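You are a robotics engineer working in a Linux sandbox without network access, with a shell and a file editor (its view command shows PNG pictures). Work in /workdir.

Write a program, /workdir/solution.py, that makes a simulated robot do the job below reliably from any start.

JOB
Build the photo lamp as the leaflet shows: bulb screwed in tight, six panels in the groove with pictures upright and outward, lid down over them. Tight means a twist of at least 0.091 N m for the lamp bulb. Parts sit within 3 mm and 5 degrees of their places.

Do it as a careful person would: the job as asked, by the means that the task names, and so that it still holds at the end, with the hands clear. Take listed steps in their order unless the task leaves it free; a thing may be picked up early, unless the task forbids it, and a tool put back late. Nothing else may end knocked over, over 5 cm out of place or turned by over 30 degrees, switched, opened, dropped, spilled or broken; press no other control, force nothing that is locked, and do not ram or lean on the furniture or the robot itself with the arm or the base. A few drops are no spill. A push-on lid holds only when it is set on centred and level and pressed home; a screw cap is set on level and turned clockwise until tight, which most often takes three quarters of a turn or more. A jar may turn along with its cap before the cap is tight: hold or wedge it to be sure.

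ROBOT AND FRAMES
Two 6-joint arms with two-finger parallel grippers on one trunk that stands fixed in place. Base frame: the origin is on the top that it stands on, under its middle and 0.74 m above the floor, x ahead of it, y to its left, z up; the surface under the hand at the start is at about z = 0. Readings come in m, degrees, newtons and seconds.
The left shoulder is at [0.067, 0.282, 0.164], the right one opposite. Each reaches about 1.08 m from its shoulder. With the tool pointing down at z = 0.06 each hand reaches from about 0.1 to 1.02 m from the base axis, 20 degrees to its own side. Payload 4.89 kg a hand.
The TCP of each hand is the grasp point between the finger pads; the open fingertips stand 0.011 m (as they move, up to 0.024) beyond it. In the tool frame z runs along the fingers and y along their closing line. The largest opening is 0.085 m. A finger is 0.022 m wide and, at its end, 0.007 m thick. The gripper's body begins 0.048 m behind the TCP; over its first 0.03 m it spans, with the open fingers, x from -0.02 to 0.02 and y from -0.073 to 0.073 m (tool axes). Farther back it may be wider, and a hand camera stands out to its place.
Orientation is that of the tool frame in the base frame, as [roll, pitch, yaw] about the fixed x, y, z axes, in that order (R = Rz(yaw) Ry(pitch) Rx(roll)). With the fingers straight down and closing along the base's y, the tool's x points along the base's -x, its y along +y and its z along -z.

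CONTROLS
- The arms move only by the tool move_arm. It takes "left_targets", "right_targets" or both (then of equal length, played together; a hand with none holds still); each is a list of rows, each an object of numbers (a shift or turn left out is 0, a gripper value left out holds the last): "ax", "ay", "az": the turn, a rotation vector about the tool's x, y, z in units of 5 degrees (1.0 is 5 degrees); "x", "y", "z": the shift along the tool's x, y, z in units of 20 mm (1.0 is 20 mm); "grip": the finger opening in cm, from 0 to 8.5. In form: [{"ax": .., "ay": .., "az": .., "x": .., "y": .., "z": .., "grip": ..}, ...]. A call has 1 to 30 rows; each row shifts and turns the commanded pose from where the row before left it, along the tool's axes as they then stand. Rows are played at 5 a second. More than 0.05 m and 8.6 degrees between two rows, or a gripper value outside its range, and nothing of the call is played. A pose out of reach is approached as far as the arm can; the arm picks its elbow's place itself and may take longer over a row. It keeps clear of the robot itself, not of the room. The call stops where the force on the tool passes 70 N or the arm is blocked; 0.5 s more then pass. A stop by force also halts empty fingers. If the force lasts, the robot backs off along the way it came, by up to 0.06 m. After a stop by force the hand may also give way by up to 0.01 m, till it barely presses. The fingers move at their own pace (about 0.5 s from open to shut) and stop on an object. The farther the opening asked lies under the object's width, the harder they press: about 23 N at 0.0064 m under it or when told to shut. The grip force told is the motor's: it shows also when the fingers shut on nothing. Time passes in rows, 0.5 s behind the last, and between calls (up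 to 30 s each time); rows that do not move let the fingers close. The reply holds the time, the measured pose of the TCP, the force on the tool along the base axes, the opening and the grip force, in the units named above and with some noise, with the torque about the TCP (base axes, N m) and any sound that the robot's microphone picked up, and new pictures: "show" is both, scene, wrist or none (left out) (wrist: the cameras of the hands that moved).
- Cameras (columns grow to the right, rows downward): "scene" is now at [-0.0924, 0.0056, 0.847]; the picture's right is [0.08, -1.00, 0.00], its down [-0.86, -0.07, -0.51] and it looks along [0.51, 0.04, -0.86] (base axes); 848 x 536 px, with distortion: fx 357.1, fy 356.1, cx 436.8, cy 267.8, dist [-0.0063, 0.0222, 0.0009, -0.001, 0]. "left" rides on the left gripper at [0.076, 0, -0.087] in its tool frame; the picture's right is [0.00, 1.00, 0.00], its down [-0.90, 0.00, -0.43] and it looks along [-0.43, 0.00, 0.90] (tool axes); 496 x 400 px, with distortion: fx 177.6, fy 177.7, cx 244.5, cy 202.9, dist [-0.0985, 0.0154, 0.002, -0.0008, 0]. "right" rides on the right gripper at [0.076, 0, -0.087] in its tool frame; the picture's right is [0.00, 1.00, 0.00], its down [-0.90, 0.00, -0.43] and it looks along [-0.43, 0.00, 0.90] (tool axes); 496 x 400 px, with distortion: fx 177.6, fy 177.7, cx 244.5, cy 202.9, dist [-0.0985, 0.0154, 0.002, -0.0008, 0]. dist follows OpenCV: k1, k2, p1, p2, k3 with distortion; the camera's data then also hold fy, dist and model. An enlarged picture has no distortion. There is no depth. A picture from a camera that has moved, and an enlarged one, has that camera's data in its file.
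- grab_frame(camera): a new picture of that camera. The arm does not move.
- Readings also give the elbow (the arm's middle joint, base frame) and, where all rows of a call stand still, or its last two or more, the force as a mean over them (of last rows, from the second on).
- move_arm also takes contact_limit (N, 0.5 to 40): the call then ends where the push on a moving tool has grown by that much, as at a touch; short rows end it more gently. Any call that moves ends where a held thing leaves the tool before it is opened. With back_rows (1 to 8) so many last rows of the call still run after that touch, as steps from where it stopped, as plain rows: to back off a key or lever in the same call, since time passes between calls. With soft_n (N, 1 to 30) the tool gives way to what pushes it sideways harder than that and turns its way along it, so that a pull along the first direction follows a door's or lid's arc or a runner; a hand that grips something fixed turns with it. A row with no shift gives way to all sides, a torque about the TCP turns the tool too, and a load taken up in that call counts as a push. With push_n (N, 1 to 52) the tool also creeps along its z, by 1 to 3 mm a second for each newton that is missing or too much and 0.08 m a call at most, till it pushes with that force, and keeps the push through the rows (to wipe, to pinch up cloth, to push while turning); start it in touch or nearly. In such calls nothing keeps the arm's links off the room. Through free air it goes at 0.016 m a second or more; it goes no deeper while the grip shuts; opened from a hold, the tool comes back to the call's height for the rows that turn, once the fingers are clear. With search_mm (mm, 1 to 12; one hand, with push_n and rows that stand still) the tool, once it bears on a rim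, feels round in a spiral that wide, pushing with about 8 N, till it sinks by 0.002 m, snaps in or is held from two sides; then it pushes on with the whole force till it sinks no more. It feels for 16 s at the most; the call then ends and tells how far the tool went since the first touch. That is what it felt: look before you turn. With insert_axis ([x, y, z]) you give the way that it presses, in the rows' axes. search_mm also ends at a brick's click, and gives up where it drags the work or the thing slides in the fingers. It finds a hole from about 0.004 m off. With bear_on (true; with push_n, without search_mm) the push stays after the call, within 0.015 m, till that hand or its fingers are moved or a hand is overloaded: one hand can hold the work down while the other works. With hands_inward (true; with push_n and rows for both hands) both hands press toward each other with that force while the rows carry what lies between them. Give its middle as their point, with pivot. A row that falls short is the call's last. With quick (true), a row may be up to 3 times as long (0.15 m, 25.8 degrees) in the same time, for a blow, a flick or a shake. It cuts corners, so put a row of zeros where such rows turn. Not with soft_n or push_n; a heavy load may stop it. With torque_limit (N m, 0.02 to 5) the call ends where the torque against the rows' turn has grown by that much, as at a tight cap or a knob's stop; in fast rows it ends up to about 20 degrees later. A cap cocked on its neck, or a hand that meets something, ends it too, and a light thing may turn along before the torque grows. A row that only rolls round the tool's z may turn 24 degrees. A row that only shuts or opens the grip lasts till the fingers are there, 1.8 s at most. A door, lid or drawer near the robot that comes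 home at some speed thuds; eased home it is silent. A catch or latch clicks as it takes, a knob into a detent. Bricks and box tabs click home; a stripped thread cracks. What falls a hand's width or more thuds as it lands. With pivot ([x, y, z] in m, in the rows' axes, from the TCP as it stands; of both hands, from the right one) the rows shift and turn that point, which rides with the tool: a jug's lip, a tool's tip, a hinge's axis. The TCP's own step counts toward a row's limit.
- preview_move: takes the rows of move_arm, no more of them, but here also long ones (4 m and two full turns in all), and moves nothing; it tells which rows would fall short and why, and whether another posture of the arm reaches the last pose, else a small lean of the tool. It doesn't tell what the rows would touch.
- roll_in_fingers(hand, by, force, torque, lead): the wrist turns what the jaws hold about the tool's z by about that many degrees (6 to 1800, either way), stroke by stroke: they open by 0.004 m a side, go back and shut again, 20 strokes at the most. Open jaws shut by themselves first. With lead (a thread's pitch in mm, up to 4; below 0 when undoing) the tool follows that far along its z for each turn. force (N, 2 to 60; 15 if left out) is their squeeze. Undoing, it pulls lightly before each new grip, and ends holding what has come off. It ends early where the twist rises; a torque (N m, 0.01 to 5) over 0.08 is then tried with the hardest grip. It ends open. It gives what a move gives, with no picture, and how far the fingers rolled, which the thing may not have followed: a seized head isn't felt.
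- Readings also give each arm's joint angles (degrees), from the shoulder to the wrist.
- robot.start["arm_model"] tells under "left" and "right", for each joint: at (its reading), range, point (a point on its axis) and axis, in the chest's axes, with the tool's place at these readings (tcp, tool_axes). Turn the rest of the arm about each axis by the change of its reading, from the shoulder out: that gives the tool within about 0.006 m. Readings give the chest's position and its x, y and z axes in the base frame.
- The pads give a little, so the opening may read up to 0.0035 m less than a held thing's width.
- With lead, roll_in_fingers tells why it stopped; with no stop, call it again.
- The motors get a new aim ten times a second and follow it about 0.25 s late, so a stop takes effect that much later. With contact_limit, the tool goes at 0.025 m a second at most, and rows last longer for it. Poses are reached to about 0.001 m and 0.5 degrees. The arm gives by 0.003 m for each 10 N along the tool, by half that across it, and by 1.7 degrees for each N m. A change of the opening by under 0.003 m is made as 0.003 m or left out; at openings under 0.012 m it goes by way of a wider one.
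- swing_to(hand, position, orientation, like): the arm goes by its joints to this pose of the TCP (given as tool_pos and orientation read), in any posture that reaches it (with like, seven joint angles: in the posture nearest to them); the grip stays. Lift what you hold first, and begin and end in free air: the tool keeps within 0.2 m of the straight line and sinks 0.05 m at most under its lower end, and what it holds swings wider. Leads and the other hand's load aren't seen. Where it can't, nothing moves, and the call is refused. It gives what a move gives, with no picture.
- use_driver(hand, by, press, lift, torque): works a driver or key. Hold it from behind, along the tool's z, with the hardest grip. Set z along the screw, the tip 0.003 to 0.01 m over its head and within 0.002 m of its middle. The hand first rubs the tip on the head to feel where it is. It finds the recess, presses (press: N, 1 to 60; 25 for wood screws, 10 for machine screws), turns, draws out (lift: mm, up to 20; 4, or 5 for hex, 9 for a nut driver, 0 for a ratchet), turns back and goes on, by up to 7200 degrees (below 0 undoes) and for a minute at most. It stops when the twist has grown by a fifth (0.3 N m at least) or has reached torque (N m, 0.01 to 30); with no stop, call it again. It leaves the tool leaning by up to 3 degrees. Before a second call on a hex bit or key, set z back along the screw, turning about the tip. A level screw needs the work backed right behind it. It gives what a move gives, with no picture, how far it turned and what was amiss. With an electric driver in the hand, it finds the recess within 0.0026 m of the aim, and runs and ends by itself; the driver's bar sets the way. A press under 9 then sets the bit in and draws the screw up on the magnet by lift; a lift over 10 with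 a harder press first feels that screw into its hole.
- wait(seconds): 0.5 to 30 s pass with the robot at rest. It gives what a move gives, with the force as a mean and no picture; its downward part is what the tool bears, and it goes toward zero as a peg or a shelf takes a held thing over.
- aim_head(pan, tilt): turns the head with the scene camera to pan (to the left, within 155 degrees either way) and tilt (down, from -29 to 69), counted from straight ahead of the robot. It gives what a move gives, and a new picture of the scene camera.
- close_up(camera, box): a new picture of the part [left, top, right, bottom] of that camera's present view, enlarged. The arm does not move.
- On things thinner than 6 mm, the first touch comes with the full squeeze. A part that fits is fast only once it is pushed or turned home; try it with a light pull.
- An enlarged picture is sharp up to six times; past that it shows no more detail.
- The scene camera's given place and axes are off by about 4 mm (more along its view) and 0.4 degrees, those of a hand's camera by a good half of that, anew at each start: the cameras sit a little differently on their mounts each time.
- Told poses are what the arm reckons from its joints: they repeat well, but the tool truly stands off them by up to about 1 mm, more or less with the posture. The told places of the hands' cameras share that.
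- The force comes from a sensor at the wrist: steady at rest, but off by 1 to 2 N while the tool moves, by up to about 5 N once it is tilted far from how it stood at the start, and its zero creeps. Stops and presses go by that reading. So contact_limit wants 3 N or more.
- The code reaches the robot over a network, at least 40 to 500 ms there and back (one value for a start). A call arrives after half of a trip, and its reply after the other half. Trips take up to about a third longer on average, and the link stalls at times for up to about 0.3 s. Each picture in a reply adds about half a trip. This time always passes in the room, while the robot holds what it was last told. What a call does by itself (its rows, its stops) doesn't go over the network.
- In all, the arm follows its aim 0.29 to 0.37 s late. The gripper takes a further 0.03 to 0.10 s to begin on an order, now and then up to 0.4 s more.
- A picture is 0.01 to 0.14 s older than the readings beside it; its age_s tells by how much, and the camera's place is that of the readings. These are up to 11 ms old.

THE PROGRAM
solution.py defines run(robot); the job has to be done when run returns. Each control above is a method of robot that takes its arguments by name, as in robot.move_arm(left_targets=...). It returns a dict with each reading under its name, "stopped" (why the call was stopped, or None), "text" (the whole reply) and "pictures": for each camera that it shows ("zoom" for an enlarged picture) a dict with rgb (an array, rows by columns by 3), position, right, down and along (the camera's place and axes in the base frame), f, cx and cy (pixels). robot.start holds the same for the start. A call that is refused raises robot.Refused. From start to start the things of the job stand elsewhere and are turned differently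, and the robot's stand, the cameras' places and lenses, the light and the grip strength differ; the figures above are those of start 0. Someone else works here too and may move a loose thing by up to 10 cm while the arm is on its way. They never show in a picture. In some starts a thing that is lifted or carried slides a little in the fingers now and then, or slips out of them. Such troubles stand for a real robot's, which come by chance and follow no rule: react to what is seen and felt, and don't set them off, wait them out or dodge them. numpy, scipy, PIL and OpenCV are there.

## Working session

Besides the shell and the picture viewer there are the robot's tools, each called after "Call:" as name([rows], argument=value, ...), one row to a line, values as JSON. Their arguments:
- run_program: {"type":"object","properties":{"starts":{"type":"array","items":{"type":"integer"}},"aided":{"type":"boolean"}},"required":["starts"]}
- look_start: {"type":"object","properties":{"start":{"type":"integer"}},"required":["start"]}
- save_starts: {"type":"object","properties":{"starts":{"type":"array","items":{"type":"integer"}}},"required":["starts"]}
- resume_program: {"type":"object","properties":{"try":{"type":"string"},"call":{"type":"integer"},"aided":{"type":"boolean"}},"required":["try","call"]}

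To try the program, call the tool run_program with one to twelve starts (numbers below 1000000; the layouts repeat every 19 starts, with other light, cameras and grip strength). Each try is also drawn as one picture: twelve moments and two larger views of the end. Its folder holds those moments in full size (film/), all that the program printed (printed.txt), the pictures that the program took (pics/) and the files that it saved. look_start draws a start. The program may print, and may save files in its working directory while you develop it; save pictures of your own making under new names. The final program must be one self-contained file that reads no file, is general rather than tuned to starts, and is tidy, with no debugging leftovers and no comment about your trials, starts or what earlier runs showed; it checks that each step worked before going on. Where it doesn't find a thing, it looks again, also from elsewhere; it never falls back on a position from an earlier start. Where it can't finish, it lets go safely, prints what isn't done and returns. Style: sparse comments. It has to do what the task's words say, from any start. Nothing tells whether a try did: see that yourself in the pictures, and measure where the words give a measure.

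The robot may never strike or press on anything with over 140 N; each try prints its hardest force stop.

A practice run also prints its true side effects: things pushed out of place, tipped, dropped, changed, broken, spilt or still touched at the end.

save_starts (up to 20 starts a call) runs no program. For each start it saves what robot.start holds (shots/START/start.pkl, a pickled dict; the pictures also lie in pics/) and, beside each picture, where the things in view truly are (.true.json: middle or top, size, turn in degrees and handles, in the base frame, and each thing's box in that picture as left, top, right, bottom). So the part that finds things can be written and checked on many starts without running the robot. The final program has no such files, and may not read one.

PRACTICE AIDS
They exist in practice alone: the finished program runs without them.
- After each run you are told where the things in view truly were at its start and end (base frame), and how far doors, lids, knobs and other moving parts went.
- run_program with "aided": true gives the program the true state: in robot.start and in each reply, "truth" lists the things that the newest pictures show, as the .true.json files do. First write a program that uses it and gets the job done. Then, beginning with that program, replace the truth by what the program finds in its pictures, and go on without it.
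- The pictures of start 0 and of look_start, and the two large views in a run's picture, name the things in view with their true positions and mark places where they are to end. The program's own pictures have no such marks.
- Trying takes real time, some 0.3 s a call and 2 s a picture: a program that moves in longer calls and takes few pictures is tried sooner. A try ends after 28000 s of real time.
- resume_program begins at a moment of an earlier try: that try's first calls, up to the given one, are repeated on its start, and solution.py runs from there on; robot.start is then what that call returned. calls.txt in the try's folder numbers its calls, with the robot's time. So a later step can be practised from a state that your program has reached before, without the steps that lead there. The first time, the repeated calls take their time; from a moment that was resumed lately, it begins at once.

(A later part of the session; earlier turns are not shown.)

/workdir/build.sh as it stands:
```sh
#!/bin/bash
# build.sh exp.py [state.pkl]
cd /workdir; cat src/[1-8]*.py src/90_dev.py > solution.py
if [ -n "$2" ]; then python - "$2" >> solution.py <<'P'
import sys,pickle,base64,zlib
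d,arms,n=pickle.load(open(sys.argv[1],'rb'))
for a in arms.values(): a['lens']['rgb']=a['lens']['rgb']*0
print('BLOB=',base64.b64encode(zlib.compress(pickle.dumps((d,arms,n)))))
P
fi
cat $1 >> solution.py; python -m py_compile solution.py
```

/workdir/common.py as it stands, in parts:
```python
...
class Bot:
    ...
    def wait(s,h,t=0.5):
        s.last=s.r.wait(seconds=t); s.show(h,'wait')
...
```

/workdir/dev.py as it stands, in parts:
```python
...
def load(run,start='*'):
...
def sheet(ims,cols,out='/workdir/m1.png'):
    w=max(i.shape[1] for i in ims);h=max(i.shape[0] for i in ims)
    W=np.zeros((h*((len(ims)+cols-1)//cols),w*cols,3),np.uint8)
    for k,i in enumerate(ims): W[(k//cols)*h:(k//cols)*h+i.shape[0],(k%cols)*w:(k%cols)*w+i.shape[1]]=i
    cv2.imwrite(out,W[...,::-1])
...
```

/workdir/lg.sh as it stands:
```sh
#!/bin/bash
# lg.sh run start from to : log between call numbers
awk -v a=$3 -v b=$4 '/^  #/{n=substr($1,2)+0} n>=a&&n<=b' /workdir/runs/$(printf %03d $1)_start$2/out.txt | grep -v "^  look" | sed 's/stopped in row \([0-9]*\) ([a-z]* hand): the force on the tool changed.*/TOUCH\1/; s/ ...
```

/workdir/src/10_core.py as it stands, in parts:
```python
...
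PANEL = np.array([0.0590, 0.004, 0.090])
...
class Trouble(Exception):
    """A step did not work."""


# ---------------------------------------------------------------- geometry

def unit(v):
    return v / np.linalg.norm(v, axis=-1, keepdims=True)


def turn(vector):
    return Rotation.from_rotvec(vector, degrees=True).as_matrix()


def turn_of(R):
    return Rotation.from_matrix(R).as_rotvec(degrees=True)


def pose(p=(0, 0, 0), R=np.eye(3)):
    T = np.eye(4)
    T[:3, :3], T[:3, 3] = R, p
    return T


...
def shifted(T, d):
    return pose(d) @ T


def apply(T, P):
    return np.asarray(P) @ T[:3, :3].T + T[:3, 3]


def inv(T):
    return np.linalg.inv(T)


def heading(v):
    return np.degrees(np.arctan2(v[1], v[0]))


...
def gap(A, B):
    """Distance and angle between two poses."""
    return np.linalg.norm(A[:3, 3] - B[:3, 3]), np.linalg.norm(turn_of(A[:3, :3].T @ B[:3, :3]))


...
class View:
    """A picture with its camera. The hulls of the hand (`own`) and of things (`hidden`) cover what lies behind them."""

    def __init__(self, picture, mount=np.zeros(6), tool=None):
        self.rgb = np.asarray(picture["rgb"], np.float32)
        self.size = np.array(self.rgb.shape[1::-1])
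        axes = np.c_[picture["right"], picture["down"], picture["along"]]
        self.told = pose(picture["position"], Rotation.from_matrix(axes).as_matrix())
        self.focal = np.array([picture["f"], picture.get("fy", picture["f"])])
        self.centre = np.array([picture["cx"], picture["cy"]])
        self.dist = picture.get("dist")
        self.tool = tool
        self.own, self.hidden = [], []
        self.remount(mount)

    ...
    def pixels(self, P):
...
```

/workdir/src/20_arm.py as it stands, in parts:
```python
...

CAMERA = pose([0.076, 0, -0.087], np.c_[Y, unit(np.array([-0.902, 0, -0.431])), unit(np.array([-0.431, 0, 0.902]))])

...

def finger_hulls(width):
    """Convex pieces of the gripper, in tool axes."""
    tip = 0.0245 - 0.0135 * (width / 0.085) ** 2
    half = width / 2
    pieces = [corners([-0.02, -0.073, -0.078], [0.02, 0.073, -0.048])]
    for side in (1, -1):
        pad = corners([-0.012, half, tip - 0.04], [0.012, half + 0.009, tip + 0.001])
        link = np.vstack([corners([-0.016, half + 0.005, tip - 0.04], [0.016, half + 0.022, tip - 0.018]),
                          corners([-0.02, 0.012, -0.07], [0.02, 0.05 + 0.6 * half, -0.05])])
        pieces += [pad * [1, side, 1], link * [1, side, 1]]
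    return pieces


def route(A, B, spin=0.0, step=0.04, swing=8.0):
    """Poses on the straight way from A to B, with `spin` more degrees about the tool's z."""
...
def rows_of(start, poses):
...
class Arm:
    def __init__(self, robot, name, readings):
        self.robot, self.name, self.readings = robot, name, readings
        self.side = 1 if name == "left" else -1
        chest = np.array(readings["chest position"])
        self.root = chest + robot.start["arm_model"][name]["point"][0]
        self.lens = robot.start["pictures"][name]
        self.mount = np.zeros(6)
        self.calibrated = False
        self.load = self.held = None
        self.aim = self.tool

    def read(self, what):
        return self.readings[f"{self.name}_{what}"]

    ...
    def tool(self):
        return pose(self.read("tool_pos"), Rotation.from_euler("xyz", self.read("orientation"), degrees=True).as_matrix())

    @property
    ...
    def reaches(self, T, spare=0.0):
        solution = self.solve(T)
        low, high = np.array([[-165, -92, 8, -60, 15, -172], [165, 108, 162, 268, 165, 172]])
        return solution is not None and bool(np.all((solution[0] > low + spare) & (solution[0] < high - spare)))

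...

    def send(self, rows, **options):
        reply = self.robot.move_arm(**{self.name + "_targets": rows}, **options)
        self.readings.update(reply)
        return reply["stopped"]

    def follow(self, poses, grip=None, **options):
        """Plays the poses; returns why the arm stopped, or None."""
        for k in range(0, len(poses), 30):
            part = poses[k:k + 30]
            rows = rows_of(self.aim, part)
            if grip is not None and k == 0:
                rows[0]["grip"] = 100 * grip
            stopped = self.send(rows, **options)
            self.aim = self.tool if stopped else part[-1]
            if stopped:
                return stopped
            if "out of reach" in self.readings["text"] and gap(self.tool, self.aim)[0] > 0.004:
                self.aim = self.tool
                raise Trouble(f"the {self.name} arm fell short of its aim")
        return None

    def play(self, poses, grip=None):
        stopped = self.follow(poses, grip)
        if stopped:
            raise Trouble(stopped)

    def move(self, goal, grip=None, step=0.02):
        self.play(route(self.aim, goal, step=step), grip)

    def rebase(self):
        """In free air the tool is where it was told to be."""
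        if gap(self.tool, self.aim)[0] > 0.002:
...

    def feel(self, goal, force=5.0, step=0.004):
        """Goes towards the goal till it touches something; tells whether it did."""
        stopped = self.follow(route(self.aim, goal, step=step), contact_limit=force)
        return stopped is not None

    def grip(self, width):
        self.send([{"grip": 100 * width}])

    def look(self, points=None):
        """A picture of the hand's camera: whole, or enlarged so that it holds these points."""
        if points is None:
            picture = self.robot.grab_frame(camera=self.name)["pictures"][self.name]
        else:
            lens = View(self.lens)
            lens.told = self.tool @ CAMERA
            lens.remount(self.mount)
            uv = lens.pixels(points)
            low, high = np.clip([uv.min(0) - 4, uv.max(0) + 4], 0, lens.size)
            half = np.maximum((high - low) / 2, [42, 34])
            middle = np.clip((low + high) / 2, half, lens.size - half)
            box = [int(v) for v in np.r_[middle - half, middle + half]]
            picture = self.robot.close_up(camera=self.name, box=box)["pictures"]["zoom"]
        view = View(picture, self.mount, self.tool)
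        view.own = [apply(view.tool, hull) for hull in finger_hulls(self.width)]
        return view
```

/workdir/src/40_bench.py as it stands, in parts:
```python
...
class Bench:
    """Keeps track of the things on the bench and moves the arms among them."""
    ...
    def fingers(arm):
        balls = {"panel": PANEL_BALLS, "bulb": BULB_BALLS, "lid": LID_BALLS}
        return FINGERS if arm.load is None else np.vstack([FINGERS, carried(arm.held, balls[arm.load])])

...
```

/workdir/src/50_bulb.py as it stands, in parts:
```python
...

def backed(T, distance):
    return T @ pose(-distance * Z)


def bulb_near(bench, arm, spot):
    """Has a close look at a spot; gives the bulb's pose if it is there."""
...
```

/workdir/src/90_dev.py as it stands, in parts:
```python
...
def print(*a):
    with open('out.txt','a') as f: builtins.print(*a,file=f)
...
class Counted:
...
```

View /workdir/m1.png

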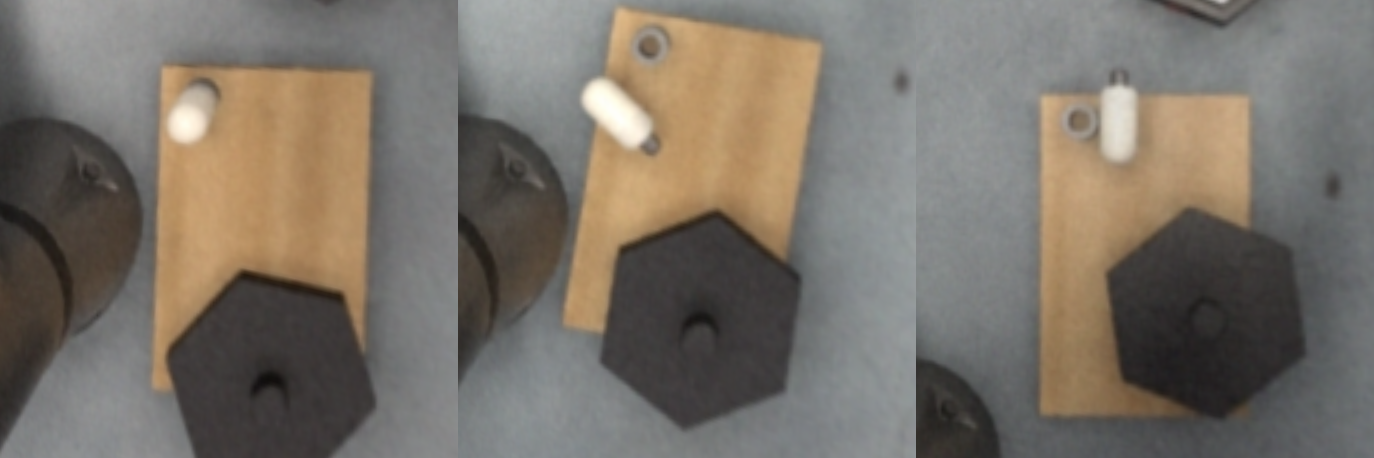

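```bash
cd /workdir; for s in 0 3 7; do grep -E "^twists|^tip" runs/021_start$s/out.txt | cut -c1-260; done; grep -h -E "^twists|^tip" runs/019_*/out.txt runs/021_start9/out.txt| cut -c1-260; n=$(grep -n "^tip" runs/021_start3/out.txt | cut -d: -f1); sed -n "$((n-2)),$((n+42))p" runs/021_start3/out.txt | grep -v "^  look" | sed 's/stopped in row \([0-9]*\) ([a-z]* hand): /STOP\1 /; s/  */ /g; s/\[ /[/g; s/ \]/]/g; s/, /,/g; s/ t [0-9.]* / /' | cut -c1-150
```

```text
tip [0.2258 0.0091 0.036 ] [0.2263 0.0095 0.    ]
twists [0.0, 0.11, 0.13, 0.15, 0.17, 0.17, 0.17, 0.17, 0.21, 0.35]
tip [ 0.2994 -0.0773  0.0348] [ 0.2999 -0.0773  0.    ]
twists [0.0, 0.08, 0.09, 0.13, 0.14, 0.18, 0.19, 0.18, 0.21, 0.21, 0.18, 0.25]
tip [ 0.3028 -0.0867  0.0343] [ 0.3027 -0.0869  0.    ]
twists [0.0, 0.11, 0.13, 0.16, 0.18, 0.18, 0.19, 0.18, 0.32]
tip [ 0.2897 -0.0033  0.0344] [ 0.2898 -0.0034  0.    ]
twists [0.0, 0.12, 0.13, 0.16, 0.17, 0.17, 0.18, 0.44]
tip [ 0.2689 -0.0919  0.038 ] [ 0.2693 -0.0923  0.    ]
 #53 go l [0.2997,-0.0774,0.1053] err [0.8 0.4 1.3] [-0.1 -0.1 -0.1] F [-0.5,-0.3,-0.3] T 0.01 w 0.0254 27.0 
 #54 go l [0.2995,-0.0768,0.0971] err [0. 0. 0.] [0. 0. 0.] F [-2.7,1.3,0.4] T 0.03 w 0.0254 27.1 STOP10 the force on the tool changed by as much as w
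tip [0.2994 -0.0773 0.0348] [0.2999 -0.0773 0.]
 #55 go l [0.2994,-0.0767,0.097] err [-0.1 0.1 0.9] [-0.1 -0. -0.] F [-3.1,2.1,2.3] T 0.0 w 0.0254 26.7 
 #56 go l [0.2987,-0.0787,0.0953] err [-1. -0.8 1.1] [0.4 0.2 0.] F [-5.0,3.6,5.2] T 0.03 w 0.0254 27.4 
 #57 grip l [0.2985,-0.0786,0.0952] err [-1.2 -0.7 1.] [0.3 0.1 -0.1] F [0.1,-0.6,0.1] T 0.01 w 0.0378 0.0 
 #59 go l [0.2996,-0.0789,0.0871] err [-0.3 -1.6 -0.9] [0.3 0.2 0.2] F [-0.2,0.0,-0.1] T 0.03 w 0.0378 0.0 
 #60 go l [0.3,-0.0765,0.0842] err [-0.2 -0.9 -0.6] [0.2 0.2 0.3] F [-0.6,-0.5,0.4] T 0.02 w 0.0378 0.0 
 #61 grip l [0.2989,-0.0767,0.0843] err [-1.3 -1.1 -0.5] [0.3 0.2 0.3] F [-3.5,-0.6,1.1] T 0.01 w 0.0261 26.6 
 #62 go l [0.2989,-0.0767,0.0843] err [-1.3 -1.1 0.5] [0.3 0.2 0.3] F [-4.3,0.3,3.7] T 0.01 w 0.0261 26.5 
 #63 go l [0.2994,-0.0769,0.0823] err [-0.8 -1.3 -1.5] [0.2 0.5 0.1] F [-2.7,-0.7,0.6] T 0.02 w 0.0261 26.8 
 #64 grip l [0.3003,-0.0771,0.0833] err [0.1 -1.5 -0.5] [0.1 0.1 0.1] F [0.0,-0.7,-0.4] T 0.01 w 0.0382 0.1 
 #66 go l [0.2999,-0.0787,0.0867] err [-0. -1.4 0.7] [0.1 0.3 0.1] F [0.1,-0.3,0.1] T -0.01 w 0.0382 0.1 
 #67 go l [0.2993,-0.0771,0.0813] err [-0.6 -1.2 0.1] [0.1 0. 0.2] F [-0.5,-0.7,1.0] T 0.01 w 0.0382 0.1 
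 #68 grip l [0.2991,-0.0771,0.0815] err [-0.8 -1.2 0.3] [0.1 0. 0.1] F [-1.3,-0.4,1.1] T 0.01 w 0.0261 27.0 
 #69 go l [0.2991,-0.0771,0.0815] err [-0.8 -1.2 1.3] [0.1 0.1 0.2] F [-4.3,0.5,3.6] T 0.03 w 0.0261 27.0 
 #70 go l [0.3007,-0.0768,0.0798] err [0.8 -0.9 -0.4] [0.2 0.1 0.4] F [2.2,-0.9,-0.2] T 0.03 w 0.0261 26.9 
 #71 grip l [0.2994,-0.0775,0.0807] err [-0.5 -1.6 0.5] [0.2 0.1 0.3] F [-0.6,0.2,-0.2] T 0.0 w 0.0382 0.1 
 #73 go l [0.2996,-0.0775,0.0838] err [-0.3 -0.2 -0.5] [0. 0.2 0.3] F [-0.9,-0.4,-0.5] T -0.01 w 0.0382 0.0 
 #74 go l [0.2999,-0.0764,0.08] err [-0.3 0.7 -0.7] [0.1 0.4 0.6] F [-0.7,-0.7,-0.2] T 0.0 w 0.0382 0.1 
 #75 grip l [0.2988,-0.0765,0.0805] err [-1.4 0.6 -0.2] [0.3 0.3 0.6] F [-3.5,0.2,1.2] T 0.01 w 0.0257 27.5 
 #76 go l [0.2988,-0.0765,0.0805] err [-1.4 0.6 0.8] [0.3 0.3 0.5] F [-3.9,0.8,3.9] T 0.0 w 0.0257 26.9 
 #77 go l [0.2987,-0.0757,0.0786] err [-1.5 1.4 -1.1] [0.5 0.2 0.5] F [-1.8,2.2,-0.1] T 0.04 w 0.0257 27.3 
 #78 grip l [0.2994,-0.0767,0.0797] err [-0.8 0.4 -0.] [0.5 0.2 0.4] F [-0.6,-0.8,0.0] T 0.0 w 0.0382 0.0 
 #80 go l [0.2996,-0.0768,0.0823] err [-0.3 0.5 -0.1] [0.2 0.3 0.2] F [-0.5,0.1,-0.3] T -0.02 w 0.0382 0.0 
 #81 go l [0.3001,-0.0775,0.0783] err [-0.1 0.3 -0.2] [0.4 0.1 0.4] F [-0.4,-0.1,-0.4] T 0.02 w 0.0382 0.1 
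 #82 grip l [0.2994,-0.0779,0.0786] err [-0.8 -0.1 0.1] [0.3 0.3 0.4] F [-3.5,-0.9,0.9] T 0.02 w 0.0261 27.3 
 #83 go l [0.2994,-0.078,0.0786] err [-0.8 -0.2 1.1] [0.3 0.3 0.4] F [-4.1,0.9,2.7] T 0.02 w 0.0261 26.9 
 #84 go l [0.3004,-0.0763,0.0778] err [0. 0. 0.] [0. 0. 0.] F [-3.0,-0.2,0.8] T -0.04 w 0.0261 26.7 STOP16 the torque grew by the amount asked; the co
 #85 go l [0.3004,-0.0763,0.0778] err [0. 0. 2.] [-0.1 -0.1 0.2] F [-2.9,0.7,4.6] T -0.04 w 0.0261 26.8 
 #86 go l [0.3004,-0.0761,0.0778] err [0. 0.2 2.] [-0.1 -0.1 0.6] F [-2.1,2.2,5.1] T 0.08 w 0.0261 26.2 
 #87 go l [0.3006,-0.0756,0.078] err [0.2 0.7 2.2] [-0.1 -0.1 0.8] F [-2.1,1.4,5.4] T 0.09 w 0.0261 27.1 
 #88 go l [0.3007,-0.0754,0.078] err [0.3 0.9 2.2] [-0.1 -0.2 1.] F [-1.4,4.9,5.3] T 0.13 w 0.0261 26.9 
 #89 go l [0.3008,-0.0751,0.0779] err [0.4 1.2 2.1] [-0.1 -0.2 1.1] F [-2.1,4.3,5.6] T 0.14 w 0.0261 26.7 
 #90 go l [0.3009,-0.0747,0.0778] err [0.5 1.6 2.] [-0.1 -0.2 1.] F [-1.4,4.7,5.4] T 0.18 w 0.0261 27.1 
 #91 go l [0.301,-0.0744,0.0778] err [0.6 1.9 2.] [-0.1 -0.2 0.9] F [-2.0,4.3,6.0] T 0.19 w 0.0261 27.0 
 #92 go l [0.3017,-0.0752,0.0779] err [1.3 1.1 2.1] [-0.2 -0.2 1.2] F [-0.7,2.4,4.9] T 0.18 w 0.0261 27.1 
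 #93 go l [0.3019,-0.0751,0.0779] err [1.5 1.2 2.1] [-0.3 -0.4 1.2] F [1.0,3.9,4.5] T 0.21 w 0.0261 26.7 
 #94 go l [0.3021,-0.0751,0.0778] err [1.7 1.2 2.] [-0.3 -0.3 1.1] F [1.8,3.4,4.5] T 0.21 w 0.0261 26.6 
 #95 go l [0.3024,-0.0749,0.0777] err [2. 1.4 1.9] [-0.3 -0.3 1.1] F [1.8,3.2,5.0] T 0.18 w 0.0261 27.0 
 #96 go l [0.3025,-0.0756,0.0779] err [2.1 0.7 2.1] [-0.4 -0.4 0.8] F [2.8,1.1,4.2] T 0.25 w 0.0261 26.6 
twists [0.0,0.08,0.09,0.13,0.14,0.18,0.19,0.18,0.21,0.21,0.18,0.25]
 #97 grip l [0.3025,-0.0756,0.0779] err [2.1 0.7 2.1] [-0.4 -0.4 0.8] F [-0.3,-0.5,0.4] T 0.01 w 0.0382 0.0 
 #98 go l [0.3003,-0.0759,0.1359] err [-0.1 0.4 0.1] [-0.1 -0.2 0.5] F [-0.6,0.4,0.0] T -0.01 w 0.0382 0.1 
CHECKPOINT 98 bulb
```

```bash
cd /workdir; for d in runs/021_start{0,3,7} runs/019_start6; do echo $d; grep -E "^held panel|^PANEL|^foot after" $d/out.txt | awk '/^PANEL/{printf "\n P%s %s h%s:",$2,$3,$4} /^held/{printf " %.1f",$3} /^foot after/{sub(/foot after/,""); gsub(/ +/," "); printf " tap%s",$0}' | sed 's/\([0-9]\.[0-9]\)[0-9]*/\1/g'; echo; done; grep -n -E "^held panel|look" runs/021_start0/out.txt | grep -B1 "held panel" | tail -24 | tr '\n' ' ' | cut -c1-900
```

```text
runs/021_start0

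 P1 left h2: 1.0 -1.0 0.4 -0.4 tap [-0.0 -0.2 0.5]
 P0 left h1: 0.1 -1.1 -0.4 tap [0.0 0.4 0.8]
 P2 left h3: -0.5 -2.8 0.3 tap [-2.5 -0.3 14.9] 9.6 tap [-0.7 0.4 12.3] 1.8 tap [ 0.1 0.2 10.7] -0.4 tap [-0.0 -0.7 10.6] 0.2 tap [ 1.2 -0.4 12.9] -0.3 tap [-0.2 -0.5 10.6]
runs/021_start3

 P0 left h5: -0.7 0.6 0.1 -0.3 tap [ 0.4 -1.0 10.2] -0.2 tap [-0.0 -0.7 0.0]
 P5 left h2: -0.2 0.2 -0.3 tap [ 0.4 0.6 11.9 ] 0.1 tap [ 0.0 -0.6 0.2]
 P1 left h4: -0.9 0.7 0.0 tap [ 0.6 0.0 -0.0]
 P4 left h1: -0.4 0.4 -1.6 tap [-0.3 0.0 14.8] -0.4 tap [-0.9 -0.4 5.1]
 P2 left h3: -1.0 0.4 0.2 tap [ 0.5 -0.2 -0.1]
 P3 left h0: 0.6 -0.2 -1.6 tap [-0.7 -0.1 5.9 ]
runs/021_start7

 P5 left h5: -0.2 10.2 -6.7 tap [ 0.2 -0.1 16.1 ] -4.1 tap [-0.7 -0.6 5.4]
 P4 left h2: 1.1 0.2 -0.5 tap [-0.5 -0.9 -0.1]
 P0 left h4: -0.6 2.0 0.1 tap [-0.0 -0.4 -0.0 ]
 P3 left h1: -0.5 -0.3 0.1 tap [ 0.0 -0.6 0.3]
 P1 left h3: -0.1 1.9 0.0 tap [ 0.4 0.6 -0.0]
 P2 left h0: 0.0 0.7 -0.5 tap [-0.1 0.7 0.0]
runs/019_start6

 P0 left h5: -1.6 1.1 -0.4 tap [-0.3 -0.3 2.7]
 P5 left h2: 1.2 -0.8 0.2 tap [ 0.3 -0.8 -0.1]
 P1 left h4: 0.0 0.7 0.2 tap [-0.1 -0.3 -0.4]
 P4 left h1: -0.3 -1.5 -0.1 tap [-1.0 -0.3 5.2]
 P2 left h3: 0.3 0.5 -0.2 tap [-0.6 -0.0 -0.1]
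 P3 left h0: -0.1 0.4 -0.5 tap [-0.1 -0.5 0.2]
-- 139:  look 22 left 141:held panel 0.08070506641982833 143:  look 23 left 144:held panel -1.1057579136071012 148:  look 24 left 149:held panel -0.4005822412149768 -- 170:  look 26 left 172:held panel -0.48063044957447065 174:  look 27 left 175:held panel -2.840681881660534 179:  look 28 left 180:held panel 0.29707268226455974 191:  look 29 left 192:held panel 9.623027081869518 203:  look 30 left 204:held panel 1.7575205611850275 215:  look 31 left 216:held panel -0.3853947556003712 227:  look 32 left 228:held panel 0.1940577678429256 239:  look 33 left 240:held panel -0.2915662917142292 
```

```bash
cd /workdir; grep -n -E "^held panel|look" runs/021_start7/out.txt | grep -B1 "held panel" | head -9 | tr '\n' ' ' | cut -c1-400; cat > t8.py <<'P'
from dev import *
ims=[]
def crop(v,T,size=70):
    side=np.sign(apply(inv(T),v.eye)[0]);P=apply(T,np.array([side*PANEL[0]/2,0,0]))
    u=v.pixels(P);k=v.focal[0]/np.linalg.norm(v.eye-P)*.022
    M=np.array([[150/k,0,150-u[0]*150/k],[0,150/k,150-u[1]*150/k]])
    im=cv2.warpAffine(np.clip(v.rgb*1.3,0,255).astype(np.uint8),M,(300,300),flags=cv2.INTER_CUBIC)
    cv2.line(im,(110,150),(125,150),(255,0,0));cv2.line(im,(175,150),(190,150),(255,0,0));return im
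for s,ks in ((0,(26,27,28,29)),(7,(18,19,20,21))):
    V=load(21,s)
    if s==7: ks=[k for k,v in enumerate(V) if v.held is not None and v.state['bulb_in'] ][:4];print(ks)
    for k in ks:
        v=V[k];ims.append(crop(v,v.tool@v.held))
sheet(ims,4)
P
python t8.py
```

```text
114:  look 20 left 116:held panel -0.16169592862957938 118:  look 21 left 119:held panel 10.156733153624309 124:  look 22 left 125:held panel -6.727721129232339 136:  look 23 left 137:held panel -4.08861418011136 -- 
[20, 21, 22, 23]
```

View /workdir/m1.png

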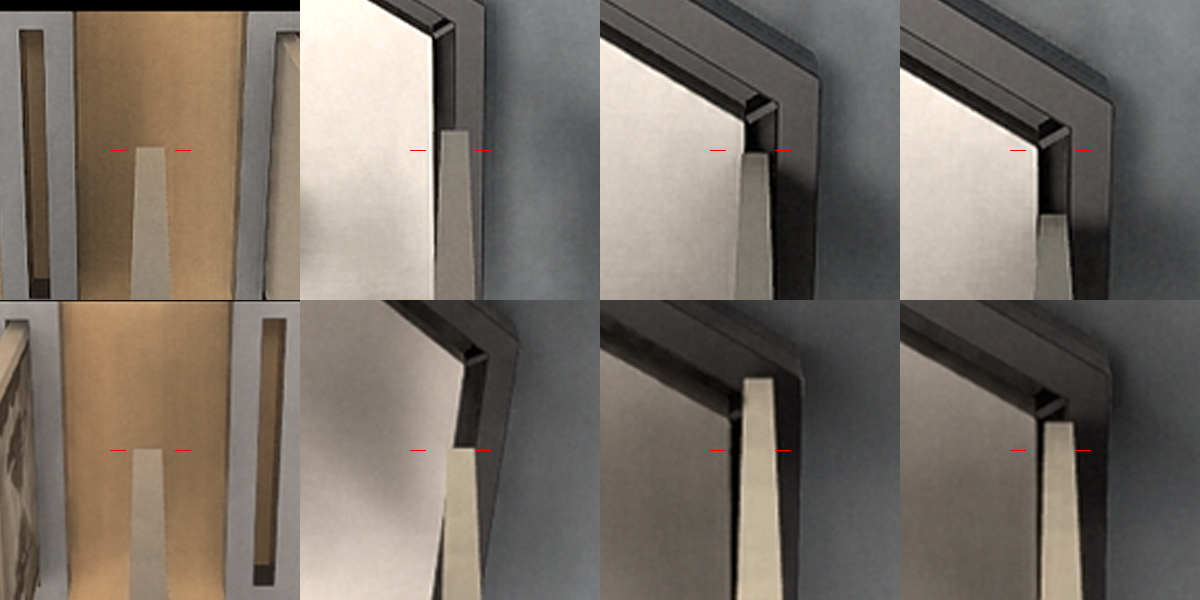

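```bash
cd /workdir; cat > t8.py <<'P'
from dev import *
for s,ks in ((0,range(22,30)),(7,range(20,28))):
    V=load(21,s)
    for k in ks:
        v=V[k];print(s,k,(apply(inv(v.tool),v.told[:3,3])*1000).round(2),None if v.held is None else (v.held[:3,3]*1000).round(2))
P
python t8.py; grep -h sideways runs/021_start{0,7,3}/out.txt | cut -c1-60; ./lg.sh 21 0 126 136 170
```

```text
0 22 [ 75.23  -0.43 -88.  ] [ 0.   0.  84.8]
0 23 [ 76.08   0.35 -87.77] [-0.08 -0.25 84.8 ]
0 24 [ 76.28   0.06 -87.7 ] [ 1.03 -0.25 84.8 ]
0 25 [ 75.47  -0.25 -87.54] None
0 26 [ 75.39  -0.38 -87.27] [ 0.   0.  85.8]
0 27 [ 75.27   0.3  -87.5 ] [ 0.48 -0.03 85.8 ]
0 28 [ 75.05   0.09 -87.67] [ 3.32 -0.03 85.8 ]
0 29 [ 75.13  -0.07 -88.01] [ 3.02 -0.03 85.8 ]
7 20 [ 76.    -0.3  -87.87] [ 0.   0.  85.5]
7 21 [ 75.59   0.8  -87.5 ] [ 0.16 -0.43 85.5 ]
7 22 [ 75.44   0.3  -87.44] [-10.    -0.43  85.5 ]
7 23 [ 75.69   0.7  -87.66] [-3.27 -0.43 85.5 ]
7 24 [ 76.2   -0.07 -87.64] None
7 25 [ 76.1    0.22 -87.17] [ 0.   0.  85.8]
7 26 [ 75.93   0.45 -87.3 ] [-1.13 -0.5  85.8 ]
7 27 [ 76.4    0.27 -87.8 ] [-1.32 -0.5  85.8 ]
sideways [ 0.0004 -0.1092] 0.9833333333333333 59
sideways [ 0.     -0.1735] 1.0 60
sideways [ 0.0001 -0.0974] 1.0 60
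sideways [-0.0003 -0.1121] 1.0 60
sideways [ 0.0001 -0.3516] 0.9833333333333333 59
sideways [-0.0001 -0.1807] 1.0 60
sideways [-0.0002 -0.152 ] 1.0 60
sideways [ 0.0002 -0.0899] 1.0 60
sideways [ 0.0001 -0.1705] 1.0 60
sideways [-0.0006  0.0185] 0.9833333333333333 59
sideways [-0.0004 -0.0306] 0.9666666666666667 58
sideways [-0.0003 -0.0489] 0.9333333333333333 56
sideways [-0.0004  0.0322] 1.0 60
sideways [-0.0004  0.0683] 0.9333333333333333 56
sideways [-0.0003 -0.1065] 0.9666666666666667 58
 #126 go l [0.2521,0.2741,0.0948] err [0.1 0.2 0.9] [0.1 0.1 -0.4] F [0.0,0.4,0.3] T 0.0 w 0.0247 0.1 
 #127 grip l [0.2519,0.2741,0.0948] err [-0.1 0.2 0.9] [0.1 0.2 -0.] F [-0.2,0.4,0.5] T -0.06 w 0.0039 19.7 
 #128 go l [0.2254,0.2753,0.2028] err [0.3 0.3 0.9] [0.1 0.1 0.1] F [0.6,0.0,0.5] T -0.02 w 0.0039 19.9 
sideways [0.0001 -0.0974] 1.0 60
held panel -0.4806
 #130 go l [0.195,0.0563,0.2028] err [-1.4 0.1 0.] [0.1 0.1 -0.2] F [0.5,-0.3,0.0] T -0.02 w 0.0039 19.3 
held panel -2.8406
base [-0.0662 -0.8333] -25.8317 0.8957 146
 #132 go l [0.1998,0.0569,0.1951] err [-0.3 0. 0.3] [0.2 0.1 -0.3] F [0.2,0.1,0.5] T -0.01 w 0.0039 19.1 
 #133 go l [0.1993,0.0572,0.1202] err [0.3 0.3 0.7] [-0.1 -0.3 -0.] F [-0.7,0.1,4.4] T -0.02 w 0.0039 19.5 
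held panel 0.2970
base [0.3698 0.3086] -25.7981 0.8898 105
 #135 go l [0.1994,0.0563,0.1199] err [1. -0.5 4.8] [0.2 -0.7 -0.2] F [-0.2,-0.4,13.1] T -0.04 w 0.0039 18.7 
foot [0.8208 -0.8329 22.0774]
 #136 go l [0.1977,0.0562,0.1158] err [-0.1 -1.3 7.3] [-0.1 -0.2 -0.1] F [-6.2,-1.9,20.4] T -0.04 w 0.0039 19.3 
foot [-2.2898 -0.1245 18.0366]
```

```bash
cd /workdir
cat > exp.py <<'P'
def run(robot):
    robot=Counted(robot);b=Bench(robot);a=b.left
    r=robot.close_up(camera='left',box=[100,100,300,260]);print(sorted(r.keys()))
    r=robot.grab_frame(camera='left');print(sorted(r.keys()))
    a.move(shifted(a.aim,(0.3-a.aim[2,3])*Z))
    for d,step in (([.05,-.15,0],.04),([0,0,-.06],.02),([0.002,0.001,0],.02),([0,0,-.01],.002),([-.05,.1,.05],.04),([0.001,-0.001,0],.02)):
        a.move(shifted(a.aim,d),step=step);out=[(a.tool-a.aim)[:3,3]*1000]
        r=robot.grab_frame(camera='left');v=View(r['pictures']['left']);out.append((v.told@inv(CAMERA)-a.aim)[:3,3]*1000)
        for k in range(3):
            a.readings.update(robot.wait(seconds=.5));out.append((a.tool-a.aim)[:3,3]*1000)
        print(d,np.round(out,1).tolist())
P
./build.sh exp.py
```

```text
(no output)
```

Call:
run_program(starts=[7])

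```text
start 7: the program ran to its end; ended at 29 s after 33 calls; force stops 0; side effects: none; picture: runs/022_start7/film.png
truly, at the start (base frame, m): photo lamp base middle [0.302, -0.086, 0.02], turned -134.0 degrees; photo panel middle [0.234, 0.18, 0.054], turned -87.0 degrees; photo panel middle [0.287, 0.183, 0.054], turned -87.0 degrees; photo panel middle [0.344, 0.186, 0.054], turned -87.0 degrees; photo panel middle [0.24, 0.08, 0.054], turned -87.0 degrees; photo panel middle [0.293, 0.083, 0.054], turned -87.0 degrees; photo panel middle [0.35, 0.086, 0.054], turned -87.0 degrees; photo lamp lid middle [0.324, -0.369, 0.026], turned 85.0 degrees; lamp bulb middle [0.342, -0.225, 0.022], turned 140.0 degrees; photo lamp leaflet middle [0.539, -0.033, 0.133], turned -88.0 degrees; lid board middle [0.284, -0.314, 0.012], turned -99.0 degrees; panel board middle [0.29, 0.133, 0.012], turned -87.0 degrees
truly, at the end (base frame, m): photo lamp base middle [0.302, -0.086, 0.02], turned -134.0 degrees; photo panel middle [0.234, 0.18, 0.054], turned -87.0 degrees; photo panel middle [0.287, 0.183, 0.054], turned -87.0 degrees; photo panel middle [0.344, 0.186, 0.054], turned -87.0 degrees; photo panel middle [0.24, 0.08, 0.054], turned -87.0 degrees; photo panel middle [0.293, 0.083, 0.054], turned -87.0 degrees; photo panel middle [0.35, 0.086, 0.054], turned -87.0 degrees; photo lamp lid middle [0.324, -0.369, 0.026], turned 85.0 degrees; lamp bulb middle [0.342, -0.225, 0.022], turned 140.0 degrees; photo lamp leaflet middle [0.55, -0.03, 0.133], turned -90.0 degrees; panel board middle [0.29, 0.133, 0.012], turned -87.0 degrees; lid board middle [0.284, -0.314, 0.012], turned -99.0 degrees
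```

```bash
cd /workdir; grep -v "^  #" $(ls -d runs/* | tail -1)/out.txt | cut -c1-420
```

```text
['2.24 times; it has an f, cx and cy of its own', 'pictures', 'stopped', 'text']
['pictures', 'stopped', 'taken', 'text']
[0.05, -0.15, 0] [[-0.1, -0.2, 0.0], [0.3, -1.2, 0.5], [-0.1, 0.1, 0.0], [-0.1, 0.1, 0.0], [-0.1, 0.1, 0.0]]
[0, 0, -0.06] [[-0.8, 0.6, 1.5], [-0.2, -0.3, 1.8], [-0.7, 0.6, 0.8], [-0.7, 0.6, 0.8], [-0.7, 0.6, 0.8]]
[0.002, 0.001, 0] [[-0.7, 0.2, 0.7], [-0.2, -0.5, 1.4], [-0.5, 0.3, 0.3], [-0.6, 0.3, -0.1], [-0.6, 0.3, -0.1]]
[0, 0, -0.01] [[-0.7, 0.5, 0.4], [-0.3, -0.3, 1.0], [-0.7, 0.5, 0.4], [-0.7, 0.5, 0.4], [-0.7, 0.5, 0.4]]
[-0.05, 0.1, 0.05] [[-0.2, 0.4, -0.6], [0.1, -0.5, 0.2], [-0.2, 0.4, -0.6], [-0.2, 0.4, -0.5], [-0.2, 0.4, -0.5]]
[0.001, -0.001, 0] [[-0.4, -0.1, -0.5], [0.1, -0.8, 0.2], [-0.4, -0.2, -0.5], [-0.4, -0.2, -0.5], [-0.4, -0.2, -0.5]]
```

```bash
cd /workdir; cat > t8.py <<'P'
from dev import *
st=pickle.load(open('shots/7/start.pkl','rb'))
class R: start=st
b=Bench(R);a=b.left
seat=inv(a.tool)@View(a.lens).told;print(seat[:3,3]*1000,turn_of(CAMERA[:3,:3].T@seat[:3,:3]),st['pictures']['left']['position'],st['pictures']['left']['right'])
V=[v for v in load(21,7) if v.hand=='left']
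D=np.array([np.r_[(inv(v.tool)@v.told@inv(seat))[:3,3]*1000,turn_of((inv(v.tool)@v.told@inv(seat))[:3,:3])] for v in V])
print(len(D),D.mean(0).round(2),D.std(0).round(2),np.abs(D).max(0).round(2))
for s in range(6):
    st=pickle.load(open(f'shots/{s}/start.pkl','rb'));R.start=st;b=Bench(R)
    for a in (b.left,b.right):
        seat=inv(a.tool)@View(a.lens).told;print(s,a.name,(seat[:3,3]*1000).round(2),turn_of(CAMERA[:3,:3].T@seat[:3,:3]).round(2),a.root)
P
python t8.py
```

```text
[ 75.9  -0.3 -87.5] [ 0.0099 -0.1539 -0.104 ] [0.4395 0.2222 0.406 ] [-0.0005  1.     -0.0032]
33 [ 0.1   0.5   0.07 -0.17  0.1   0.04] [0.62 0.47 0.26 0.09 0.14 0.03] [1.25 1.51 0.59 0.35 0.26 0.09]
0 left [ 75.4    0.35 -87.46] [0.06 0.   0.01] [0.0599 0.42   0.1641]
0 right [ 75.8   0.6 -87.4] [ 0.09  0.05 -0.01] [ 0.0599 -0.42    0.1641]
1 left [ 75.6   0.  -87.7] [ 0.08 -0.14 -0.07] [0.06   0.4198 0.1641]
1 right [ 75.05  -0.43 -87.43] [ 0.06 -0.12 -0.01] [ 0.06   -0.4202  0.1641]
2 left [ 76.3   0.  -87.5] [-0.02 -0.03 -0.03] [0.0601 0.4198 0.1641]
2 right [ 76.2   0.  -87.3] [ 0.    0.03 -0.04] [ 0.0601 -0.4202  0.1641]
3 left [ 75.2   -0.23 -87.9 ] [ 0.05 -0.03 -0.07] [0.06   0.4201 0.1641]
3 right [ 75.1   -0.03 -87.3 ] [ 0.02  0.   -0.08] [ 0.06   -0.4199  0.1641]
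4 left [ 75.75  -0.6  -87.53] [ 0.12 -0.05 -0.02] [0.0601 0.4201 0.1642]
4 right [ 75.5   -0.73 -87.4 ] [ 0.07 -0.01 -0.08] [ 0.0601 -0.4199  0.1642]
5 left [ 76.    0.  -87.9] [ 0.08 -0.03  0.06] [0.0601 0.42   0.164 ]
5 right [ 76.35  -0.31 -87.13] [ 0.07 -0.06  0.09] [ 0.0601 -0.42    0.164 ]
```

```bash
cd /workdir; cat > t8.py <<'P'
from dev import *
for s in (7,3,0):
  for h in ('left','right'):
    V=[v for v in load(21,s) if v.hand==h]
    if len(V)<8: continue
    A=np.vstack([np.c_[np.eye(3),v.tool[:3,:3]] for v in V]);y=np.concatenate([v.told[:3,3]-v.tool[:3,3] for v in V])*1000
    x=np.linalg.lstsq(np.vstack([A,.01*np.eye(6)[:3]]),np.r_[y,0,0,0],rcond=None)[0];r=(y-A@x).reshape(-1,3)
    x0=np.linalg.lstsq(A[:,3:],y,rcond=None)[0];r0=(y-A[:,3:]@x0).reshape(-1,3)
    print(s,h,len(V),'base+tool',x.round(2),r.std(0).round(2),'tool only',x0.round(2),r0.std(0).round(2))
    if s==7 and h=='left':
        for v,e in list(zip(V,r0))[::2]: print('   ',v.tool[:3,3].round(3),round(heading(-v.tool[:3,0])),e.round(1),(v.tool[:3,:3].T@e).round(1),turn_of(v.told[:3,:3]@(v.tool@CAMERA)[:3,:3].T).round(2))
P
python t8.py
```

```text
7 left 33 base+tool [  0.2   -0.45   0.6   75.69   0.03 -87.  ] [0.22 0.14 0.22] tool only [ 75.84  -0.01 -87.56] [0.23 0.23 0.22]
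    [ 0.323 -0.089  0.17 ] 174 [-0.2 -0.6  0.1] [-0.1  0.6 -0.1] [-0.15 -0.2  -0.03]
    [ 0.284 -0.087  0.17 ] -5 [ 0.3 -0.5  0.4] [-0.4 -0.5 -0.4] [-0.17  0.05 -0.06]
    [0.299 0.036 0.244] -90 [ 0.1 -1.1  0. ] [-0.8  0.1  0.8] [-0.23 -0.02 -0.07]
    [ 0.303 -0.087  0.12 ] 110 [ 0.2 -0.1 -0.2] [ 0.2 -0.1  0.2] [-0.25 -0.04 -0.01]
    [0.222 0.18  0.139] 95 [ 0.1 -0.7  0.1] [ 0.7 -0.  -0.1] [-0.19 -0.07 -0.05]
    [ 0.343 -0.127  0.202] -134 [ 0.4 -0.7 -0.1] [-0.3  0.8  0.1] [-0.13 -0.04 -0.  ]
    [ 0.34  -0.131  0.12 ] -142 [ 0.3 -0.6  0.1] [-0.2  0.7 -0.1] [-0.1  -0.1  -0.05]
    [0.266 0.081 0.203] 94 [-0.2 -0.3 -0.4] [0.3 0.2 0.4] [-0.15 -0.23  0.01]
    [ 0.283 -0.142  0.119] 159 [ 0.4 -0.5  0.2] [ 0.6  0.3 -0.2] [-0.19 -0.1   0.02]
    [0.261 0.181 0.202] 94 [ 0.2 -0.4 -0.1] [ 0.4 -0.2  0.1] [-0.24 -0.06 -0.03]
    [ 0.358 -0.08   0.119] -82 [ 0.2 -0.6 -0.2] [-0.6  0.1  0.2] [-0.13 -0.02  0.01]
    [0.267 0.08  0.202] 93 [ 0.2 -0.2  0.1] [ 0.2 -0.2 -0.1] [-0.23 -0.03 -0.03]
    [ 0.247 -0.096  0.12 ] 98 [ 0.1 -0.2  0.2] [ 0.3 -0.1 -0.2] [-0.22 -0.07 -0.04]
    [0.317 0.183 0.202] 94 [-0.1 -0.5  0.2] [ 0.5  0.1 -0.2] [-0.26 -0.02  0.02]
    [ 0.322 -0.037  0.12 ] -22 [ 0.3 -0.5 -0.3] [-0.5 -0.4  0.3] [-0.15 -0.04 -0.04]
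    [0.322 0.084 0.202] 94 [-0.1 -0.  -0. ] [0.  0.1 0. ] [-0.27 -0.07 -0.01]
    [ 0.267 -0.045  0.118] 38 [ 0.2 -0.3  0.2] [ 0.  -0.4 -0.2] [-0.24  0.01 -0.04]
7 right 22 base+tool [  0.77  -0.5    1.1   75.69   0.02 -86.27] [0.19 0.16 0.22] tool only [ 75.44  -0.39 -87.38] [0.3  0.39 0.23]
3 left 37 base+tool [  0.26  -0.19   0.46  75.69  -0.04 -87.04] [0.16 0.15 0.18] tool only [ 75.74  -0.1  -87.49] [0.17 0.18 0.19]
3 right 21 base+tool [  0.61   0.03   0.2   75.68  -0.01 -87.07] [0.18 0.17 0.19] tool only [ 75.35  -0.05 -87.26] [0.26 0.26 0.18]
0 left 24 base+tool [  0.25   0.44   6.99  75.75  -0.07 -80.63] [0.19 0.13 0.17] tool only [ 75.5    0.03 -87.62] [0.22 0.24 0.17]
0 right 12 base+tool [ -0.25   0.91   4.94  75.52  -0.06 -82.6 ] [0.18 0.2  0.23] tool only [ 75.61   0.22 -87.54] [0.28 0.27 0.23]
```

```bash
cd /workdir; cp -r src src_v1; cat > t8.py <<'P'
from dev import *
# camera seat rotation: tool-frame part
for s in (7,3,0):
  for h in ('left','right'):
    V=[v for v in load(21,s) if v.hand==h]
    A=np.vstack([np.c_[np.eye(3),v.told[:3,:3]] for v in V]);y=np.concatenate([turn_of(v.told[:3,:3]@(v.tool@CAMERA)[:3,:3].T) for v in V])
    x=np.linalg.lstsq(np.vstack([A,.3*np.eye(6)[:3]]),np.r_[y,0,0,0],rcond=None)[0];print(s,h,x.round(3),(y-A@x).std().round(3))
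P
python t8.py
python - <<'P'
import re
p='/workdir/src/20_arm.py';s=open(p).read()
s=s.replace('''CAMERA = pose([0.076, 0, -0.087], np.c_[Y, unit(np.array([-0.902, 0, -0.431])), unit(np.array([-0.431, 0, 0.902]))])''','''CAMERA = pose([0.0757, 0, -0.087], turn(-25.48 * Y) @ turn(90 * Z))''')
s=s.replace('''def finger_hulls(width):
    """Convex pieces of the gripper, in tool axes."""
    tip = 0.0245 - 0.0135 * (width / 0.085) ** 2
    half = width / 2
''','''def fingertip(width):
    """How far the fingertips stand beyond the TCP."""
    return 0.0245 - 0.0135 * (width / 0.085) ** 2


def finger_hulls(width):
    """Convex pieces of the gripper, in tool axes."""
    tip, half = fingertip(width), width / 2
''')
s=s.replace('''        self.load = self.held = None
        self.aim = self.tool
''','''        self.load = self.held = self.thickness = None
        self.refused = []
        self.bias = np.eye(4)
        self.aim = self.tool
''')
s=s.replace('''        return pose(self.read("tool_pos"), Rotation.from_euler("xyz", self.read("orientation"), degrees=True).as_matrix())
''','''        """The told pose, corrected so that it agrees with the hand's last picture."""
        R = Rotation.from_euler("xyz", self.read("orientation"), degrees=True).as_matrix()
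        return self.bias @ pose(self.read("tool_pos"), R)
''')
s=s.replace('''[165, 108, 162, 268, 165, 172]])
''','''[165, 108, 159, 268, 165, 172]])
        if any(np.all(np.less(gap(T, bad), (0.02, 8))) for bad in self.refused):
            return False
''')
a=s.index('    def send(self');b=s.index('    def play(self')
s=s[:a]+'''    def send(self, rows, **options):
        try:
            self.readings.update(self.robot.move_arm(**{self.name + "_targets": rows}, **options))
        except self.robot.Refused as refusal:
            raise Trouble(f"the robot refused a move: {refusal}") from None
        return self.readings["stopped"]

    def check_hold(self):
        if self.load is not None and self.width < 0.6 * self.thickness:
            name, self.load = self.load, None
            raise Slipped(f"the {name} slipped out of the fingers")

    def follow(self, poses, grip=None, **options):
        """Plays the poses; returns why the arm stopped, or None."""
        for k in range(0, len(poses), 30):
            part = poses[k:k + 30]
            rows = rows_of(self.aim, part)
            if grip is not None and k == 0:
                rows[0]["grip"] = 100 * grip
            stopped = self.send(rows, **options)
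            short = not stopped and "out of reach" in self.readings["text"] and gap(self.tool, part[-1])[0] > 0.004
            self.aim = self.tool if stopped or short else part[-1]
            self.check_hold()
            if short:
                self.refused.append(part[-1])
                raise Trouble(f"the {self.name} arm fell short of its aim")
            if stopped:
                return stopped
        return None

'''+s[b:]
a=s.index('    def feel(self');b=s.index('    def look(self')
s=s[:a]+'''    def feel(self, goal, force=5.0, step=0.004):
        """Settles at the goal unless it touches something on the way; tells whether it did."""
        before = np.array(self.read("wrist_force"))
        stopped = self.follow(route(self.aim, goal @ inv(self.tool) @ self.aim, step=step), contact_limit=force)
        return stopped is not None or np.linalg.norm(self.read("wrist_force") - before) > 0.7 * force

    def grip(self, width):
        self.send([{"grip": 100 * width}])

    def close_on(self, name, T, width):
        """Shuts the fingers on a thing at T that should be this wide."""
        self.grip(0.0)
        if abs(self.width - width) > max(0.002, 0.15 * width):
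            self.grip(min(width + 0.014, 0.085))
            raise Trouble(f"the fingers missed the {name}")
        self.load, self.held, self.thickness = name, inv(self.tool) @ T, width

    def let_go(self, opening):
        self.load = None
        self.grip(opening)

    @property
    def thing(self):
        """The pose of what the fingers hold."""
        return self.tool @ self.held

'''+s[b:]
s=s.replace('''        if points is None:
            picture = self.robot.grab_frame''','''        self.readings.update(self.robot.wait(seconds=0.5))
        self.check_hold()
        if points is None:
            picture = self.robot.grab_frame''')
s=s.replace('''        view = View(picture, self.mount, self.tool)
        view.own = [apply(view.tool, hull) for hull in finger_hulls(self.width)]
''','''        view = View(picture, self.mount)
        correction = view.told @ inv(CAMERA) @ inv(self.tool)
        self.bias, self.aim = correction @ self.bias, correction @ self.aim
        view.own = [apply(self.tool, hull) for hull in finger_hulls(self.width)]
''')
open(p,'w').write(s)
p='/workdir/src/10_core.py';s=open(p).read()
s=s.replace('''    """A step did not work."""
''','''    """A step did not work."""


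class Slipped(Trouble):
    """A held thing has left the fingers."""
''')
s=s.replace("mount=np.zeros(6), tool=None):","mount=np.zeros(6)):").replace("        self.tool = tool\n","")
s=s.replace('''def apply(T, P):''','''def backed(T, distance):
    return T @ pose(-distance * Z)


def apply(T, P):''')
open(p,'w').write(s)
P
python - <<'P'
from dev import *
print(CAMERA)
P
```

```text
7 left [-0.162 -0.053 -0.058  0.054  0.018 -0.043] 0.038
7 right [-0.155 -0.039 -0.018  0.045  0.009 -0.027] 0.038
3 left [-0.041 -0.012  0.018  0.05   0.002 -0.011] 0.03
3 right [-0.05  -0.029  0.061  0.051 -0.029  0.045] 0.042
0 left [ 0.026  0.064  0.001  0.055 -0.013 -0.003] 0.035
0 right [ 0.023  0.043 -0.013  0.079 -0.009  0.016] 0.049
[[ 0.     -0.9027 -0.4302  0.0757]
 [ 1.      0.      0.      0.    ]
 [ 0.     -0.4302  0.9027 -0.087 ]
 [ 0.      0.      0.      1.    ]]
```

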